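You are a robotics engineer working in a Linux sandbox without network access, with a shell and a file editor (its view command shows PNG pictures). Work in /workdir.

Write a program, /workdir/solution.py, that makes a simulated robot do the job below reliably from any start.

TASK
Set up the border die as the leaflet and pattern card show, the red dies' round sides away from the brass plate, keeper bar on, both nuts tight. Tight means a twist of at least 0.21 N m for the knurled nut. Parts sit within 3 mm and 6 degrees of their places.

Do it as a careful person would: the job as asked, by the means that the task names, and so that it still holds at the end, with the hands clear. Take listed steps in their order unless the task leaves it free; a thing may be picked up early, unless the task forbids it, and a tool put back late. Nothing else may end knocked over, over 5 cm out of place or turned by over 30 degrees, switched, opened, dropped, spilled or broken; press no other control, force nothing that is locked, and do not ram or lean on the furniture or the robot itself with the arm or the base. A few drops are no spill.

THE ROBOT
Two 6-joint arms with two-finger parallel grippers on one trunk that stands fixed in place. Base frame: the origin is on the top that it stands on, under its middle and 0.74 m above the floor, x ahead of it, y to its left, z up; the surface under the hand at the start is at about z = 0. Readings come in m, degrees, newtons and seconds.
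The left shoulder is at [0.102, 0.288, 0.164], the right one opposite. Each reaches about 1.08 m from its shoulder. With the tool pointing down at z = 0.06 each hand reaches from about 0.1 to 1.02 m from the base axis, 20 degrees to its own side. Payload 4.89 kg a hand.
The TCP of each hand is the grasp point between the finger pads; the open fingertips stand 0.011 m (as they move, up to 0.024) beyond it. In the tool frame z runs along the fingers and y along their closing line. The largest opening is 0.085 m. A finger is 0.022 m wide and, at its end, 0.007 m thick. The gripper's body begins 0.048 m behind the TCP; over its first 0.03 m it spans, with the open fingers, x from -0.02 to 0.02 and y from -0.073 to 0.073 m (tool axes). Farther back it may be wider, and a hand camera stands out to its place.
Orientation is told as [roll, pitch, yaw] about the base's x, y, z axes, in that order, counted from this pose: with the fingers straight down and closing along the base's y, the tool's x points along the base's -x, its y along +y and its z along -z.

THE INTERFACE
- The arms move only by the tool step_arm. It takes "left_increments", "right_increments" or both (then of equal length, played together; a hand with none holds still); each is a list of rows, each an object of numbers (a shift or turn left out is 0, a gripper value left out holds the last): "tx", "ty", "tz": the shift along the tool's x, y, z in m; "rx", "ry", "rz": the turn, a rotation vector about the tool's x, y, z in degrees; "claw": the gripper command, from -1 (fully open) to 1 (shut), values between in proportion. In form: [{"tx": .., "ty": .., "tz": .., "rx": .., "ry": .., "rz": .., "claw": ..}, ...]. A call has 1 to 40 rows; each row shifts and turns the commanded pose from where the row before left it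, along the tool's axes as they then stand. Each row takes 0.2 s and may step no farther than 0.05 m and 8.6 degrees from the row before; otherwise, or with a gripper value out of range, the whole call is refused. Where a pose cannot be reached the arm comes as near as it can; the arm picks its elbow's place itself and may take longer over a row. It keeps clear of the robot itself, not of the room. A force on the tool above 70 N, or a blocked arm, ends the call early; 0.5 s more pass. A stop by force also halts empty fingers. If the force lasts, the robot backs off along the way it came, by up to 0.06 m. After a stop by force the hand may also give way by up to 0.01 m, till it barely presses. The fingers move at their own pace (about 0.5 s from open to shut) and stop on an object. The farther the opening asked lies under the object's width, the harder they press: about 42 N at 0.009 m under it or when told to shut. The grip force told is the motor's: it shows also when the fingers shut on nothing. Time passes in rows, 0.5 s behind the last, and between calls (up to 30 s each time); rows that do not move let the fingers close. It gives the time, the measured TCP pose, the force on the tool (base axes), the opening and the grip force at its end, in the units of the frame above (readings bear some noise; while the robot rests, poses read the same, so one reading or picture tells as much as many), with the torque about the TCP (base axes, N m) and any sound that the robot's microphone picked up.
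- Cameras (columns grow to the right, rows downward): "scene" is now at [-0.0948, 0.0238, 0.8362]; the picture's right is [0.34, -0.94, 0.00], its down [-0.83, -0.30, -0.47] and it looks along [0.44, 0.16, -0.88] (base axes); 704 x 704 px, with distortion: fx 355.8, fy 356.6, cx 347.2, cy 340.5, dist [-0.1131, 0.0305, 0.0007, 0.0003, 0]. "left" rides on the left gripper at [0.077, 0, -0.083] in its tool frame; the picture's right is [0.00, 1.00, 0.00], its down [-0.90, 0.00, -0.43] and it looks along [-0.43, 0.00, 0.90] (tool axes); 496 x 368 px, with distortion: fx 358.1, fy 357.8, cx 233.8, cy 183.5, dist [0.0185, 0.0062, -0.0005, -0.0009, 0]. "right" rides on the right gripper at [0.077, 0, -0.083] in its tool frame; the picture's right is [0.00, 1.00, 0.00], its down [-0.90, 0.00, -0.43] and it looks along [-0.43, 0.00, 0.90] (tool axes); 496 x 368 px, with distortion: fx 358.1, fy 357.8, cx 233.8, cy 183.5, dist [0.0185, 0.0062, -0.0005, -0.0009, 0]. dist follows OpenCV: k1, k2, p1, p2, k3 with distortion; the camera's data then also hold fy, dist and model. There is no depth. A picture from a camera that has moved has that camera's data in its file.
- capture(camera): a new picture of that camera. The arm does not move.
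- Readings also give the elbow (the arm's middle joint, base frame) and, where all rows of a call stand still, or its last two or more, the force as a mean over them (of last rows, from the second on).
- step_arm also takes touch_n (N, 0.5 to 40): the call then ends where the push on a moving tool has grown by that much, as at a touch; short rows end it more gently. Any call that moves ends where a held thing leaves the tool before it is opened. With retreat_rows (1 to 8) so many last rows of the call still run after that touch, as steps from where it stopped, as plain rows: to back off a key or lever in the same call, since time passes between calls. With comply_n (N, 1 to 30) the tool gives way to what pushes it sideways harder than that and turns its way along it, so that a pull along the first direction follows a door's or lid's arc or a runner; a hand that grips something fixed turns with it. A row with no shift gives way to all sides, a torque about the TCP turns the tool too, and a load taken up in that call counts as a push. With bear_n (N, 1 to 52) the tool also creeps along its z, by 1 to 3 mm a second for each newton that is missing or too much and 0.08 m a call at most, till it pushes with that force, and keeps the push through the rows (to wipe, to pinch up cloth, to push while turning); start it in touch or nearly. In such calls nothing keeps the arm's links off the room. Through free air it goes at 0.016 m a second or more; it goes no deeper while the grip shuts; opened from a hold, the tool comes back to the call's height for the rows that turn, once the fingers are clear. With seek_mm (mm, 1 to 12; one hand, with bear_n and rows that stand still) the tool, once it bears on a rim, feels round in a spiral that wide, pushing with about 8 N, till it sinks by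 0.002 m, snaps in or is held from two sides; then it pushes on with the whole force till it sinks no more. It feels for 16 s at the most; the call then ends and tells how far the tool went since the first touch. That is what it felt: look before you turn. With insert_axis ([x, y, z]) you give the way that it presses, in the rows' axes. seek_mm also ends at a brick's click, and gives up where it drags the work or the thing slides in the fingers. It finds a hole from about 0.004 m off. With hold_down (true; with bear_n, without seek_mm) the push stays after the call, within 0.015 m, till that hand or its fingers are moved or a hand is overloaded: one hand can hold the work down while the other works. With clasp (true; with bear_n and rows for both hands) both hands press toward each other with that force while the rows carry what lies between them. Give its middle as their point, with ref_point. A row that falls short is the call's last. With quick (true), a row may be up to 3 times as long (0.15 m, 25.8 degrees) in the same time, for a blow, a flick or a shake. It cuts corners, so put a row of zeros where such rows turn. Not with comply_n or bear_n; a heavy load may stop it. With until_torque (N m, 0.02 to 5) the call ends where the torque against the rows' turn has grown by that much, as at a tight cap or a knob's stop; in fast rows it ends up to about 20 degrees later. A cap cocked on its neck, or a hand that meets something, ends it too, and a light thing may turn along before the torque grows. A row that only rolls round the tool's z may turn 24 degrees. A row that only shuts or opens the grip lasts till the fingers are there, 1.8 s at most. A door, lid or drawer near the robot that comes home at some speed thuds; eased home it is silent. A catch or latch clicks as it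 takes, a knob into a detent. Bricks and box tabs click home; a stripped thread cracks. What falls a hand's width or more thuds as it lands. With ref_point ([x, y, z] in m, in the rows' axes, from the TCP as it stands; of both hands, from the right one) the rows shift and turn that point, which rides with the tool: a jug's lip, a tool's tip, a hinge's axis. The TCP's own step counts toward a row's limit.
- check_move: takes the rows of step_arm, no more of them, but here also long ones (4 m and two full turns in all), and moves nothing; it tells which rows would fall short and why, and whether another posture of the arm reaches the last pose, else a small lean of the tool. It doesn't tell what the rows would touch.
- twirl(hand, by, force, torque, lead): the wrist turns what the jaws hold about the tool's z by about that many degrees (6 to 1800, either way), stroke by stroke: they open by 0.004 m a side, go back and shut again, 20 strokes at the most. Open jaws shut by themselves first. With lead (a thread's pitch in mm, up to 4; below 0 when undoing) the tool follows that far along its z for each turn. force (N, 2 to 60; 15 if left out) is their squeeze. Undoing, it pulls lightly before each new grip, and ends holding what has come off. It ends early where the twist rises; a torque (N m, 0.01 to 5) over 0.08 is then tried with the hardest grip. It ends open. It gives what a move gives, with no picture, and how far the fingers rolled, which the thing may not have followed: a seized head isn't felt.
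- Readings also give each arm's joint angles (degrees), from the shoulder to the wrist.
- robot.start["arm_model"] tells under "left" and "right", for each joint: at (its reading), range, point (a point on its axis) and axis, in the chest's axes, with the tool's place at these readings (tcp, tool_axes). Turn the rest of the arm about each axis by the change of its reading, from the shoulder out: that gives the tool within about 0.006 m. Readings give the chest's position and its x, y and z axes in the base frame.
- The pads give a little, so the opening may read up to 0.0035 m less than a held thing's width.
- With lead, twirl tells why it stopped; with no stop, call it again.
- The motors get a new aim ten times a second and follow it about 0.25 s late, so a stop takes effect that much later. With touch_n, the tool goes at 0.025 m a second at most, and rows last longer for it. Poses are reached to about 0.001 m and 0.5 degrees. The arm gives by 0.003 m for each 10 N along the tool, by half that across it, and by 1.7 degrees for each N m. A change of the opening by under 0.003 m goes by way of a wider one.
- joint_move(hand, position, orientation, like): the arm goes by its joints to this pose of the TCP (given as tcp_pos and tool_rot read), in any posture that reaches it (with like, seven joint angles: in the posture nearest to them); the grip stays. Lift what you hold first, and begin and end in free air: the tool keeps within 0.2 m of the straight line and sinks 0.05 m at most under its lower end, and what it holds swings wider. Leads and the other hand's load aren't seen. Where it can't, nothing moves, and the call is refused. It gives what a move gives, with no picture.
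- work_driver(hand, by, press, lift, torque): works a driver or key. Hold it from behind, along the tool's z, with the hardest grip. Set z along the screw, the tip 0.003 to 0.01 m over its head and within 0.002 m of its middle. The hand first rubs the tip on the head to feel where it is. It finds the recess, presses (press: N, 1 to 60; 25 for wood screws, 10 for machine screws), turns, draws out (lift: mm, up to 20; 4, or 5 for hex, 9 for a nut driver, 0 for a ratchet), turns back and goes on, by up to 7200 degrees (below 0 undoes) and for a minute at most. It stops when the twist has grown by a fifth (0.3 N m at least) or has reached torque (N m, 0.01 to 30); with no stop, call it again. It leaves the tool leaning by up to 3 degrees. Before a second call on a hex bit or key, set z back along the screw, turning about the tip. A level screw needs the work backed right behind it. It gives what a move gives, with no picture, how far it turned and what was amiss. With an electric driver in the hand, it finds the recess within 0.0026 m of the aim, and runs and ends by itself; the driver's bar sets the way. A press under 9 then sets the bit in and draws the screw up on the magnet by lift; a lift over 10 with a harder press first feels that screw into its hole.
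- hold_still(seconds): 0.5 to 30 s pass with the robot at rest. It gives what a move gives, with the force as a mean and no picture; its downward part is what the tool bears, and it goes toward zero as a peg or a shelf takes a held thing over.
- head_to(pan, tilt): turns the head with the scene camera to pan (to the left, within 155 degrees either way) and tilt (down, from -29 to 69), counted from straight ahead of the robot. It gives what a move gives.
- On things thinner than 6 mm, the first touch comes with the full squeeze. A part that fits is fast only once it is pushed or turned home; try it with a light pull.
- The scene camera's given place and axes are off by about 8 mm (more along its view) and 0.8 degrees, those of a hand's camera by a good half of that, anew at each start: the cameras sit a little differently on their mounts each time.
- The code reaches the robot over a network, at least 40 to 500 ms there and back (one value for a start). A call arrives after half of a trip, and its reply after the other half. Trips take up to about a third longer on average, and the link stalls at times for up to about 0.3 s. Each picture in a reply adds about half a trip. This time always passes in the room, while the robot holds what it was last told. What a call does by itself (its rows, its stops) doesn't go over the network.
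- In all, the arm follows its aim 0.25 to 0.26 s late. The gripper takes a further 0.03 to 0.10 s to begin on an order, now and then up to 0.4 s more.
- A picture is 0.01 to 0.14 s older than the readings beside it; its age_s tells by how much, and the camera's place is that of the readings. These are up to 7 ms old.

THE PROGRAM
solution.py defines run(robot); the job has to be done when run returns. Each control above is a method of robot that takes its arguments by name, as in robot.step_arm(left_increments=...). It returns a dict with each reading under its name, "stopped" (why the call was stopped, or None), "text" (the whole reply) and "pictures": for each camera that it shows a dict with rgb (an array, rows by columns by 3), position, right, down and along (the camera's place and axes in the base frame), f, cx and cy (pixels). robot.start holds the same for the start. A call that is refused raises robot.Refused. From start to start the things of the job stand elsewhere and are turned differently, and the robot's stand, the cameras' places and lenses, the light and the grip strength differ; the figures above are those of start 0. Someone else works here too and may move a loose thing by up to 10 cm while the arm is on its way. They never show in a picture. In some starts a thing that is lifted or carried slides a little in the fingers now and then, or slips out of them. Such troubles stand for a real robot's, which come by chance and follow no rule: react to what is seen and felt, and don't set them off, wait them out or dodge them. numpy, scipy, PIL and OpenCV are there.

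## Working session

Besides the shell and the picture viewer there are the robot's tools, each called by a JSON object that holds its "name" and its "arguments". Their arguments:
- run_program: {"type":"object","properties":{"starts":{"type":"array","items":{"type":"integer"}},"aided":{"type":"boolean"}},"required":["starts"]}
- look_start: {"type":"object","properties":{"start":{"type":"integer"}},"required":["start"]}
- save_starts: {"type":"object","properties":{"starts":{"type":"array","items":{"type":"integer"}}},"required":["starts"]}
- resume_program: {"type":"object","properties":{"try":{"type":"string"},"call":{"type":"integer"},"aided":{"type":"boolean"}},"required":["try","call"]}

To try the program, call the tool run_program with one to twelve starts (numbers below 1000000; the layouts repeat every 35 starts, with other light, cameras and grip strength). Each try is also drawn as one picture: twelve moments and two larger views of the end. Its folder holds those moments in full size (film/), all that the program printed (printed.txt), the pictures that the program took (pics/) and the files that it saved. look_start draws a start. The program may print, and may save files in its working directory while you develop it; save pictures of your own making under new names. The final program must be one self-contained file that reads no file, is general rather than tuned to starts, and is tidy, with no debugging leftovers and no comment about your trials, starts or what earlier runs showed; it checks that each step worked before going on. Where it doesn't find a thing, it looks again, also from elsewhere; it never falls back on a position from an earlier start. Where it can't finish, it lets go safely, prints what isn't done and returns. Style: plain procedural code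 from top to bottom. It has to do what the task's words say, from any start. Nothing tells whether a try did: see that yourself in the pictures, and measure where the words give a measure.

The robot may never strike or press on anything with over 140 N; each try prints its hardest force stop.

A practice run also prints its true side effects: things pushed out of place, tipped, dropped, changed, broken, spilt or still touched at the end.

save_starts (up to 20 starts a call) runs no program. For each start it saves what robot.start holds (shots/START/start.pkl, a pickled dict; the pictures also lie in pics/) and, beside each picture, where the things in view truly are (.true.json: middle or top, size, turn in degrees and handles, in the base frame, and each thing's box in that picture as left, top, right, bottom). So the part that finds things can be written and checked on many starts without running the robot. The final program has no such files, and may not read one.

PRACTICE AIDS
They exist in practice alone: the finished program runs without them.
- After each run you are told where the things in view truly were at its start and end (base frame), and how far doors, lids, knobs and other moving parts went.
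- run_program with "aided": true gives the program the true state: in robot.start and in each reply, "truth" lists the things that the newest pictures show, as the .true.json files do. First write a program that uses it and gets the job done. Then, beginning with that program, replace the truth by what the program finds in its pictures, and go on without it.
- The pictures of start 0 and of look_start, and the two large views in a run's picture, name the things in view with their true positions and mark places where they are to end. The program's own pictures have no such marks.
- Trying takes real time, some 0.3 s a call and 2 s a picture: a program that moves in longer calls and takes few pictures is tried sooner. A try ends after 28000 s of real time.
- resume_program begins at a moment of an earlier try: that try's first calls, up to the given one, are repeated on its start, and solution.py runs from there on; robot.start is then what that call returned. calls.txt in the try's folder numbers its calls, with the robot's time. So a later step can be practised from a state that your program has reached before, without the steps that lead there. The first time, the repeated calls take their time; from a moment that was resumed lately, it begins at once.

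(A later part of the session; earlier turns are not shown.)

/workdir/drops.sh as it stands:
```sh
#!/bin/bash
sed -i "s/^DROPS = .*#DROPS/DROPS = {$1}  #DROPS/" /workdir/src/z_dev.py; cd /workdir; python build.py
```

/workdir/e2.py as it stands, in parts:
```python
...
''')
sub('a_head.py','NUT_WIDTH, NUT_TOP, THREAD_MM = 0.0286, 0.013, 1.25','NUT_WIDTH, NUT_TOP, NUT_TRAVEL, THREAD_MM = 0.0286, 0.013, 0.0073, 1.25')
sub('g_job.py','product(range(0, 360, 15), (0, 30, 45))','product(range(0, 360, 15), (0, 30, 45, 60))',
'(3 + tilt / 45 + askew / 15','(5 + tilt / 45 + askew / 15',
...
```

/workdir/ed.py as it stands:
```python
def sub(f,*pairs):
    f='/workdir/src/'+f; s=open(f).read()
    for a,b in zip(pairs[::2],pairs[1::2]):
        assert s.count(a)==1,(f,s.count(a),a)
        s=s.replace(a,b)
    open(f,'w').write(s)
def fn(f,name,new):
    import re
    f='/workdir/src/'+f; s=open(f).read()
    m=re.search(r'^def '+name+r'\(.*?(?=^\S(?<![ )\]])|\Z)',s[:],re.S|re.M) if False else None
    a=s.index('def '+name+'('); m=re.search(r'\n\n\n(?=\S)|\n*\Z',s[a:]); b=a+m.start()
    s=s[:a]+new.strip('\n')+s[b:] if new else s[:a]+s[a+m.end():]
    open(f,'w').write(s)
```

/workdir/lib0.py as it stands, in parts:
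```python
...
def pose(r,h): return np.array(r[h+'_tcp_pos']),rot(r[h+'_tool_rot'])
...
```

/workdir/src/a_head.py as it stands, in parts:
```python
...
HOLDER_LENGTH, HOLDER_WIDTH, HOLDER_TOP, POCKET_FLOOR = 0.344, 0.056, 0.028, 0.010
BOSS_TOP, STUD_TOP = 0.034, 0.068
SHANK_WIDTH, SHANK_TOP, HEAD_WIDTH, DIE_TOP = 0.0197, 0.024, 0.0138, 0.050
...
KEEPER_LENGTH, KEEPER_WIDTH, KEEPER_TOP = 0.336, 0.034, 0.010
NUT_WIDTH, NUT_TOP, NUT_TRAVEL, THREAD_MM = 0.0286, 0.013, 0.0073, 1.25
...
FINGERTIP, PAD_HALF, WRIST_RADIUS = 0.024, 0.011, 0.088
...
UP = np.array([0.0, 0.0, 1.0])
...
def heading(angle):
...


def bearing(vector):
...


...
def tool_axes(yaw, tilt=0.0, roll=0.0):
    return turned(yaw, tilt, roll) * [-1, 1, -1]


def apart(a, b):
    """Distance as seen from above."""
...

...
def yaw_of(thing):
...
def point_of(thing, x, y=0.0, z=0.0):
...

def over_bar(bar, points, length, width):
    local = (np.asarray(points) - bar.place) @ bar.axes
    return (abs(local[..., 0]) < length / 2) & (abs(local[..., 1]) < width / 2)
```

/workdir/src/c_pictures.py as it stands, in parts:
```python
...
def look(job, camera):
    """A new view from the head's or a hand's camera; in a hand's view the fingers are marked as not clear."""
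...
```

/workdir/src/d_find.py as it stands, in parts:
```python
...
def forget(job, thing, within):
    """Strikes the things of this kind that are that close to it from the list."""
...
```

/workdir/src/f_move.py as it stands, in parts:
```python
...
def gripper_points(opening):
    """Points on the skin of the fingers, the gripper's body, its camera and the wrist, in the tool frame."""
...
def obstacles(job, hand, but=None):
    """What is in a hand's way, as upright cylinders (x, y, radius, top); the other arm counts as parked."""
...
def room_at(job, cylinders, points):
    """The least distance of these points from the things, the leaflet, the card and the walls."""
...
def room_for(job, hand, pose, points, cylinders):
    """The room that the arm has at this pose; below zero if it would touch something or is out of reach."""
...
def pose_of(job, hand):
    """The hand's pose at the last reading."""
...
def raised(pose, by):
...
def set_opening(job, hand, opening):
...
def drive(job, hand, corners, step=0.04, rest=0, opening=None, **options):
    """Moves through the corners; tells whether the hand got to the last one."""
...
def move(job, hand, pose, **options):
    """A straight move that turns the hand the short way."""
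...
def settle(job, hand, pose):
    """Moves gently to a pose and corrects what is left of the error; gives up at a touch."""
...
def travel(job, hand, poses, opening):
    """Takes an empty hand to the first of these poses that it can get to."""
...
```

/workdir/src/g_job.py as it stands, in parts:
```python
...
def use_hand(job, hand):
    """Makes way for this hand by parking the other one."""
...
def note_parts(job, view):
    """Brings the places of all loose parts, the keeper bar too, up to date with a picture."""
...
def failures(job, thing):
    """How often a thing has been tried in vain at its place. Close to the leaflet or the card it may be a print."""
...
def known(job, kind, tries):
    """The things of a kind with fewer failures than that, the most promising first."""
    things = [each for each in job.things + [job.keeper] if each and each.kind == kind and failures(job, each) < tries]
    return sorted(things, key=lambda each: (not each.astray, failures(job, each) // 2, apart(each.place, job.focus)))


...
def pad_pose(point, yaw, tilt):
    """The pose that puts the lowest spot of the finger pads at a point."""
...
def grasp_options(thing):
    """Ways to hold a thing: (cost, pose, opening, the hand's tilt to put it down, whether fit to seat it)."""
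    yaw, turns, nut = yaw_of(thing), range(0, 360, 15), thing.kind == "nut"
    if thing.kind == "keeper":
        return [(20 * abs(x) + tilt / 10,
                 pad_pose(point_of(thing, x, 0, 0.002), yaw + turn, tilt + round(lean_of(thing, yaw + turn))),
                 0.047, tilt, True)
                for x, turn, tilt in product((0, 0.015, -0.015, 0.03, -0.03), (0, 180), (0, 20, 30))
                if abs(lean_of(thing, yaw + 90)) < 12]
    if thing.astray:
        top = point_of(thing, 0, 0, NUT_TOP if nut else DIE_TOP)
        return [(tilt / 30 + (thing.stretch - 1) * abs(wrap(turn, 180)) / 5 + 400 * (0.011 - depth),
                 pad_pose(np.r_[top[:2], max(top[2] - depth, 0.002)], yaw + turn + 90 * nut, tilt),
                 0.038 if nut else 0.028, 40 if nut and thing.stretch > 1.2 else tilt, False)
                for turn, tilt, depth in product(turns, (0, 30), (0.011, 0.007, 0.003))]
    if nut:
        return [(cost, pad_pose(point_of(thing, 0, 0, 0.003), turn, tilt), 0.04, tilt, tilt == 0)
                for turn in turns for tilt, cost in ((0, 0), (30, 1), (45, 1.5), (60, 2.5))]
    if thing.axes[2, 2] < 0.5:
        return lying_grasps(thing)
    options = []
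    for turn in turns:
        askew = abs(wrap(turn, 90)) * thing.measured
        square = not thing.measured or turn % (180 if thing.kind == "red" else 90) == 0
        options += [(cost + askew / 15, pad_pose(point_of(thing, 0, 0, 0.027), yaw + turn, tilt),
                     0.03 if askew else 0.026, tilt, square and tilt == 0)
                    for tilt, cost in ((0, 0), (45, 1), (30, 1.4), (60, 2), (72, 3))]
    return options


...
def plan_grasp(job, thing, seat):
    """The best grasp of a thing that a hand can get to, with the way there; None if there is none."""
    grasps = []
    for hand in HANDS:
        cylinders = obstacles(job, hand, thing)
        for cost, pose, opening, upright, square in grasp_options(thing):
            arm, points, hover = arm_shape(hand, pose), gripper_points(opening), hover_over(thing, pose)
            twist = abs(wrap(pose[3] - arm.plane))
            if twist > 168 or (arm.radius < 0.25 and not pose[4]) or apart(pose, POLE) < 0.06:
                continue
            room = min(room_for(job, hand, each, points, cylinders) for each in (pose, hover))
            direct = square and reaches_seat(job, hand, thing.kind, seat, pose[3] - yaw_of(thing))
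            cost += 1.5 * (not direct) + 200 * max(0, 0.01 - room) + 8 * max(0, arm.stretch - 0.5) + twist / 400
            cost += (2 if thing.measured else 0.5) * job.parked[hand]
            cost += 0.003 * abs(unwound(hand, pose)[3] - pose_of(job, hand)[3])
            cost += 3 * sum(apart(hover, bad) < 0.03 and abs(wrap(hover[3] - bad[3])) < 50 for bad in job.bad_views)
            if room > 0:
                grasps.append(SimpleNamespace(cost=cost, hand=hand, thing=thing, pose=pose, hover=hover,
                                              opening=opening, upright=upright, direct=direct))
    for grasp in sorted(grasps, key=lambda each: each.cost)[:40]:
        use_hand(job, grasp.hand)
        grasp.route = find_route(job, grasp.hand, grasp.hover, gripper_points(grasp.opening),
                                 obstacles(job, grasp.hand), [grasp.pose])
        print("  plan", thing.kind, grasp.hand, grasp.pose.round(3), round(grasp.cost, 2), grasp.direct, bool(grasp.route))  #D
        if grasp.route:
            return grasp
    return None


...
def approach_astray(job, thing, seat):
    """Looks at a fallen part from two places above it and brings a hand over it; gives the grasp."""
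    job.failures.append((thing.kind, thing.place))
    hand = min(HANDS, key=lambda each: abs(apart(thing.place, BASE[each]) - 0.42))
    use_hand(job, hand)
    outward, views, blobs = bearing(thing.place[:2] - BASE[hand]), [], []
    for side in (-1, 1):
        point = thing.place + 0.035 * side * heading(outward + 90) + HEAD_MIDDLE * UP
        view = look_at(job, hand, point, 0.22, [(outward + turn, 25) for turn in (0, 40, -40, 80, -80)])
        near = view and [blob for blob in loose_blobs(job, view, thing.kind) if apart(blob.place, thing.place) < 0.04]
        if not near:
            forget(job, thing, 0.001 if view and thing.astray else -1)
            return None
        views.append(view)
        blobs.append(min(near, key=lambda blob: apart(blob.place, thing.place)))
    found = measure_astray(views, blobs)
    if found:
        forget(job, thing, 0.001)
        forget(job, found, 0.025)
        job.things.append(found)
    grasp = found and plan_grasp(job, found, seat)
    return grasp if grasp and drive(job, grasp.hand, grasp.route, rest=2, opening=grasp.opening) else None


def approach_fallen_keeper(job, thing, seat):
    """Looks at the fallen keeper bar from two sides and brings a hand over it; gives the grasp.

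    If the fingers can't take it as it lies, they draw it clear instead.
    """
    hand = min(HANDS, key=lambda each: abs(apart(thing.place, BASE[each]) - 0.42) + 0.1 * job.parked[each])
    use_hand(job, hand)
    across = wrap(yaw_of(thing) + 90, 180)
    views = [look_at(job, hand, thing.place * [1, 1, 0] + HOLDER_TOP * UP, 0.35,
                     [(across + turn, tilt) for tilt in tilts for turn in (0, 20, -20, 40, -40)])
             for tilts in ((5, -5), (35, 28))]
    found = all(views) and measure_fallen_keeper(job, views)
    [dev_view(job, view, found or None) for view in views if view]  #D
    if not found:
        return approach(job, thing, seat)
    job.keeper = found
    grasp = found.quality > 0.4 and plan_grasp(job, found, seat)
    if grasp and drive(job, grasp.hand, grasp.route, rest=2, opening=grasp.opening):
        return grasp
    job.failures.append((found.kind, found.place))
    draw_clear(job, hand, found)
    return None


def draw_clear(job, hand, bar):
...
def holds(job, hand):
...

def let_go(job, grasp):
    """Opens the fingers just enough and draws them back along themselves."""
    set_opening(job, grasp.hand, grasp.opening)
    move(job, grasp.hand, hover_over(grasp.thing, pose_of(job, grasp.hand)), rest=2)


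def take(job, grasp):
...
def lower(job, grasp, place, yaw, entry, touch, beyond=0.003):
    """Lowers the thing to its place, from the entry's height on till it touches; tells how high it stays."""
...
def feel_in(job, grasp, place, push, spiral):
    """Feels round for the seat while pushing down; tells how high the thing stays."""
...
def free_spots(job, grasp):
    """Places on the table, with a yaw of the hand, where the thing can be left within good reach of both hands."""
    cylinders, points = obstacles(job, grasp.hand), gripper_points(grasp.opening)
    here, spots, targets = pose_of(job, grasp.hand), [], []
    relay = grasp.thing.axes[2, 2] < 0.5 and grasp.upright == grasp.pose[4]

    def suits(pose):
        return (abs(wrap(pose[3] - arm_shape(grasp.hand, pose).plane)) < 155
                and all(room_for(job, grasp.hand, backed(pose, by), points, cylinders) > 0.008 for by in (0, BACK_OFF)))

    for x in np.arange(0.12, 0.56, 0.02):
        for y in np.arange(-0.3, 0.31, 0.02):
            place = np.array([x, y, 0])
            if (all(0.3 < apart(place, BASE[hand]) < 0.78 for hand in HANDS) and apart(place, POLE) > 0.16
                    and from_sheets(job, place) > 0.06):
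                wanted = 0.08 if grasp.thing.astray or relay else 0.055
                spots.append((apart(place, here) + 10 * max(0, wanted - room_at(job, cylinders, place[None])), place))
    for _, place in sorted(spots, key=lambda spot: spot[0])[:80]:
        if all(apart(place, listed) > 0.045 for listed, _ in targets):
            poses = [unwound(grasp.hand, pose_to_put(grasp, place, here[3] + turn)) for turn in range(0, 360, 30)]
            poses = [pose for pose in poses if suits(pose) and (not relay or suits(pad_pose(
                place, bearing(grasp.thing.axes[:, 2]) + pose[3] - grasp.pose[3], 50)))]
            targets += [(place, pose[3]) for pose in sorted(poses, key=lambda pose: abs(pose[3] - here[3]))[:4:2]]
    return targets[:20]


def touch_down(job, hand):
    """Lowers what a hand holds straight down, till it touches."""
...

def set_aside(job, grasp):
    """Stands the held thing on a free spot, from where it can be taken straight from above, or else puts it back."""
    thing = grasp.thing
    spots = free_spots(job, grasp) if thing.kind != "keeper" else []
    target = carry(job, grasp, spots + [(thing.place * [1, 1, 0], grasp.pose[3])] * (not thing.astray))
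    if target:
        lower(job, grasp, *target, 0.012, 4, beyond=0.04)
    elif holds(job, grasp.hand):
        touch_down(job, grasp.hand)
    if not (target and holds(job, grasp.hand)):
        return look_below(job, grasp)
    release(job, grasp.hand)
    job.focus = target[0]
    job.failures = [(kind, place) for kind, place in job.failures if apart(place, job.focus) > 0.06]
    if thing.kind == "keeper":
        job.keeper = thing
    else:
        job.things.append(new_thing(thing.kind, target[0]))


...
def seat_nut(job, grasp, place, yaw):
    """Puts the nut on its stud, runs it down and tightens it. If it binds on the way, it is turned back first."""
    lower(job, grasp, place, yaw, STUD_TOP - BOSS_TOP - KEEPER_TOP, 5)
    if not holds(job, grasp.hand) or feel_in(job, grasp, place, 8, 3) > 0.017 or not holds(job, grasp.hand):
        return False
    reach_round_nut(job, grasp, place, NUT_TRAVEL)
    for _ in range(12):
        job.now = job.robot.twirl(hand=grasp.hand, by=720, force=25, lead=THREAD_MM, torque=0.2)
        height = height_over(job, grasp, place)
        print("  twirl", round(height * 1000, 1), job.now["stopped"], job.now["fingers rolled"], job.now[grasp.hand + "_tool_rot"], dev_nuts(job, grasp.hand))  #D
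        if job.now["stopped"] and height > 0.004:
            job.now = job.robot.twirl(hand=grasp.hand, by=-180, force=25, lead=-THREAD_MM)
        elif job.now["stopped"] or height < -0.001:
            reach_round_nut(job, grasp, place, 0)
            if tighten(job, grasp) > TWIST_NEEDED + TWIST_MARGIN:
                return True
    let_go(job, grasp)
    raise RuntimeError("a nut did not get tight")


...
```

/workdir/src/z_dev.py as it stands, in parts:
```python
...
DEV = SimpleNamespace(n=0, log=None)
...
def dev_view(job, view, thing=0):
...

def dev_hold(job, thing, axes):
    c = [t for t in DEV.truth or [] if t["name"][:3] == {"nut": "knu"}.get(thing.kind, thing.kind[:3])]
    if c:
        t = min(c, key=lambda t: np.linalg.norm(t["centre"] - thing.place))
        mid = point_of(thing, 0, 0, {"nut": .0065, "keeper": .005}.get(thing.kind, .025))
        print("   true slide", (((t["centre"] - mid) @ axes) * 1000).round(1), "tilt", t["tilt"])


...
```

View /workdir/v/k1.png

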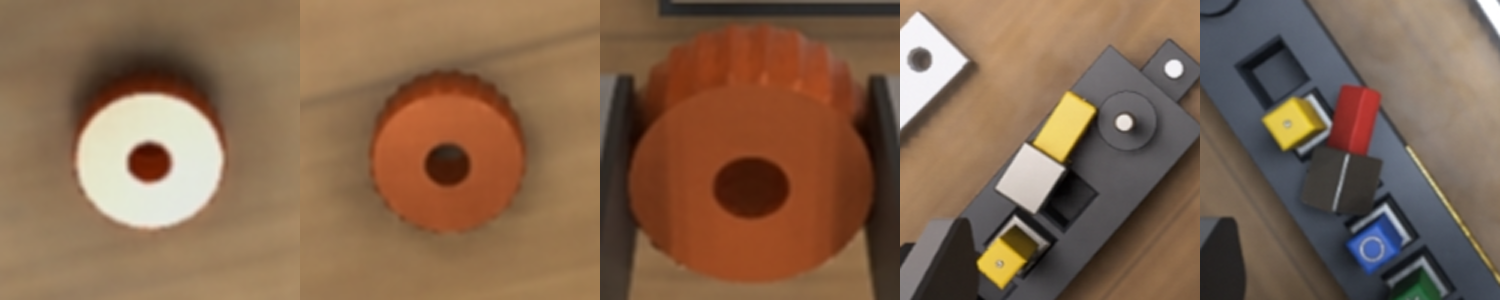

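```bash
cd /workdir && cp -r src src_037 && python - <<'E'
from ed import *
fn('g_job.py','draw_clear','''
def draw_clear(job, hand, thing, top, across):
    """Presses the shut fingers on top of a thing and draws it to the more open side, along this line across it."""
    use_hand(job, hand)
    cylinders, points = obstacles(job, hand, thing), gripper_points(0)
    way = max((across, -across), key=lambda each: sum(
        min(room_at(job, cylinders, np.array([top * [1, 1, 0] + far * each])), 0.015) for far in (0.02, 0.04, 0.06)))
    poses = [pad_pose(top + 0.005 * way, bearing(way) + turn, 0) for turn in range(0, 360, 30)]
    poses.sort(key=lambda pose: -min(room_for(job, hand, pose, points, cylinders), 0.005))
    if travel(job, hand, [raised(pose, 0.07) for pose in poses], 0):
        touch_down(job, hand)
        print("  draw", pose_of(job, hand).round(3), way.round(2))  #D
        move(job, hand, pose_of(job, hand) + np.r_[0.035 * way, 0, 0], step=0.003, bear_n=12)
        print("  drew", pose_of(job, hand).round(3), job.now[hand + "_ft_force"], job.now["stopped"])  #D
        move(job, hand, raised(pose_of(job, hand), 0.12))
        forget(job, thing, 0.001)
        look_round(job, hand)


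def look_round(job, hand):
    """Opens the fingers wide and notes what lies below them."""
    set_opening(job, hand, 0.085)
    view = look(job, hand)
    note_parts(job, view)
    dev_view(job, view, None)  #D
''')
sub('g_job.py','''    draw_clear(job, hand, found)
''','''    draw_clear(job, hand, found, point_of(found, 0, 0, KEEPER_TOP), heading(yaw_of(found) + 90))
''',
'''    let_go(job, grasp)
    set_opening(job, grasp.hand, 0.085)
    view = look(job, grasp.hand)
    note_parts(job, view)
    dev_view(job, view, None)  #D
''','''    let_go(job, grasp)
    look_round(job, grasp.hand)
''',
'''    """Looks at a fallen part from two places above it and brings a hand over it; gives the grasp."""
''','''    """Looks at a fallen part from two places above it and brings a hand over it; gives the grasp.

    If it lies on or against the holder so that the fingers can't take it, they draw it clear instead.
    """
    missed_before = failures(job, thing) // 2 % 2
''',
'''    if found:
        forget(job, thing, 0.001)
        forget(job, found, 0.025)
        job.things.append(found)
    grasp = found and plan_grasp(job, found, seat)
    return grasp if grasp and drive(job, grasp.hand, grasp.route, rest=2, opening=grasp.opening) else None
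''','''    if not found:
        return None
    forget(job, thing, 0.001)
    forget(job, found, 0.025)
    job.things.append(found)
    at_holder = over_bar(job.holder, found.place, HOLDER_LENGTH + 0.06, HOLDER_WIDTH + 0.06)
    grasp = not (at_holder and missed_before) and plan_grasp(job, found, seat)
    if at_holder and not grasp:
        draw_clear(job, hand, found, top_of(found), job.holder.axes[:, 1])
    return grasp if grasp and drive(job, grasp.hand, grasp.route, rest=2, opening=grasp.opening) else None
''',
'''        top = point_of(thing, 0, 0, NUT_TOP if nut else DIE_TOP)
''','''        top = top_of(thing)
''',
'''    draw_clear(job, hand, found, point_of(found, 0, 0, KEEPER_TOP), heading''','''    draw_clear(job, hand, found, top_of(found), heading''',
'''    things = [each for each in job.things + [job.keeper] if each and each.kind == kind and failures(job, each) < tries]
''','''    things = [each for each in job.things + [job.keeper]
              if each and each.kind == kind and failures(job, each) < tries + 6 * each.astray]
''',
'''    """The things of a kind with fewer failures than that, the most promising first."""''',
'''    """The things of a kind with fewer failures than that. One that is astray comes first and gets more tries."""''',
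'''opening=opening, upright=upright, direct=direct))''','''opening=opening, upright=upright, direct=direct, upside_down=False))''',
'''    for x in np.arange(0.12, 0.56, 0.02):
''','''    def later_poses(place, yaw):
        if relay:
            return [pad_pose(place, bearing(grasp.thing.axes[:, 2]) + yaw - grasp.pose[3], 50)]
        return [pad_pose(place, yaw, tilt) for tilt in (50, -40) if grasp.upside_down]

    for x in np.arange(0.12, 0.56, 0.02):
''',
'''            poses = [pose for pose in poses if suits(pose) and (not relay or suits(pad_pose(
                place, bearing(grasp.thing.axes[:, 2]) + pose[3] - grasp.pose[3], 50)))]
''','''            poses = [pose for pose in poses if all(map(suits, [pose] + later_poses(place, pose[3])))]
''',
'''wanted = 0.08 if grasp.thing.astray or relay else 0.055''','''wanted = 0.08 if grasp.thing.astray or grasp.upside_down or relay else 0.055''',
'''def set_aside(job, grasp):''','''def turn_over(job, grasp, place, yaw):
    """Turns over the nut that the hand has just put down: a quarter turn onto its rim, a new grip, and another."""
    hand = grasp.hand
    for side, middle in ((-1, NUT_TOP / 2), (1, NUT_WIDTH / 2)):
        before, after = (np.r_[place + middle * UP - tool_axes(yaw, tilt) @ [0.005 * side, 0, FINGERTIP], yaw, tilt]
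                         for tilt in (50, -40))
        set_opening(job, hand, 0.042)
        if not (drive(job, hand, [raised(pose_of(job, hand), 0.04), raised(before, 0.04)])
                and settle(job, hand, before)):
            return
        set_opening(job, hand, 0)
        print("  turn over", job.now[hand + "_grip_width"], dev_turn(job, hand))  #D
        if not (drive(job, hand, [raised(before, 0.03), raised(after, 0.03)]) and holds(job, hand)):
            return
        touch_down(job, hand)
        print("  turned", ((pose_of(job, hand) - after) * [1000, 1000, 1000, 1, 1]).round(1), dev_turn(job, hand))  #D


def set_aside(job, grasp):''',
'''        lower(job, grasp, *target, 0.012, 4, beyond=0.04)
    elif holds''','''        lower(job, grasp, *target, 0.012, 4, beyond=0.04)
        if grasp.upside_down:
            turn_over(job, grasp, *target)
    elif holds''',
'''    """Puts the nut on its stud, runs it down and tightens it. If it binds on the way, it is turned back first."""
    lower(job, grasp, place, yaw, STUD_TOP - BOSS_TOP - KEEPER_TOP, 5)
    if not holds(job, grasp.hand) or feel_in(job, grasp, place, 8, 3) > 0.017 or not holds(job, grasp.hand):
        return False
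''','''    """Puts the nut on its stud, runs it down and tightens it. If it binds on the way, it is turned back first.

    A nut that slides right down without meeting the thread is upside down.
    """
    height = lower(job, grasp, place, yaw, STUD_TOP - BOSS_TOP - KEEPER_TOP, 5)
    if holds(job, grasp.hand):
        height = feel_in(job, grasp, place, 8, 3)
    grasp.upside_down = height < 0.002
    if grasp.upside_down or height > 0.017 or not holds(job, grasp.hand):
        return False
''')
sub('a_head.py','''def over_bar(''','''def top_of(thing):
    return point_of(thing, 0, 0, {"keeper": KEEPER_TOP, "nut": NUT_TOP}.get(thing.kind, DIE_TOP))


def over_bar(''')
sub('z_dev.py','''def dev_hold(''','''def dev_turn(job, hand):
    if not DEV.truth: return ""
    r = job.robot.capture(camera=hand)
    return [(t["centre"], t["tilt"]) for t in r["truth"] if t["name"][:3] == "knu" and apart(t["centre"], job.now[hand + "_tcp_pos"]) < .06]


def dev_hold(''')
E
./drops.sh ""; grep -h "felt" runs/0{27,28,35,37}*/dev.txt | awk '{printf $2" "}'; echo; grep -n "==" runs/037_start84/dev.txt | tail -2; python resume.py 037_start84 11
```

```text
1813 lines
10.0 7.4 6.1 7.0 -0.1 1.3 7.7 7.4 0.4 6.9 7.2 -0.9 7.7 7.5 0.1 7.8 7.5 0.2 5.3 7.9 7.5 0.1 7.1 7.5 0.2 0.1 0.2 6.1 7.0 -0.4 2.3 1.7 7.5 7.1 7.4 8.1 9.2 9.5 5.4 8.0 0.1 7.8 7.3 0.3 7.3 3.5 7.7 7.6 0.1 6.5 6.5 7.2 7.3 7.5 7.7 0.3 7.2 7.5 14.6 13.2 -0.2 -0.0 6.3 6.8 7.3 8.3 -0.1 -0.0 0.3 1.5 7.7 6.6 -1.1 38.4 38.4 38.4 38.4 38.5 38.6 38.6 38.6 39.6 38.6 38.5 38.5 38.6 38.6 38.2 38.1 38.7 38.5 38.5 38.6 38.9 38.6 38.7 38.8 40.5 40.0 39.5 39.8 38.1 37.9 38.0 38.1 37.9 37.7 37.7 38.0 38.5 38.4 38.3 38.4 38.0 38.0 37.9 38.0 38.6 38.3 38.3 38.2 38.7 38.6 38.7 38.7 38.2 37.9 37.5 37.5 0.4 4.0 3.5 2.2 10.2 -1.8 
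291:== first nut 925.8
329:== second nut 1272.1
call 745
```

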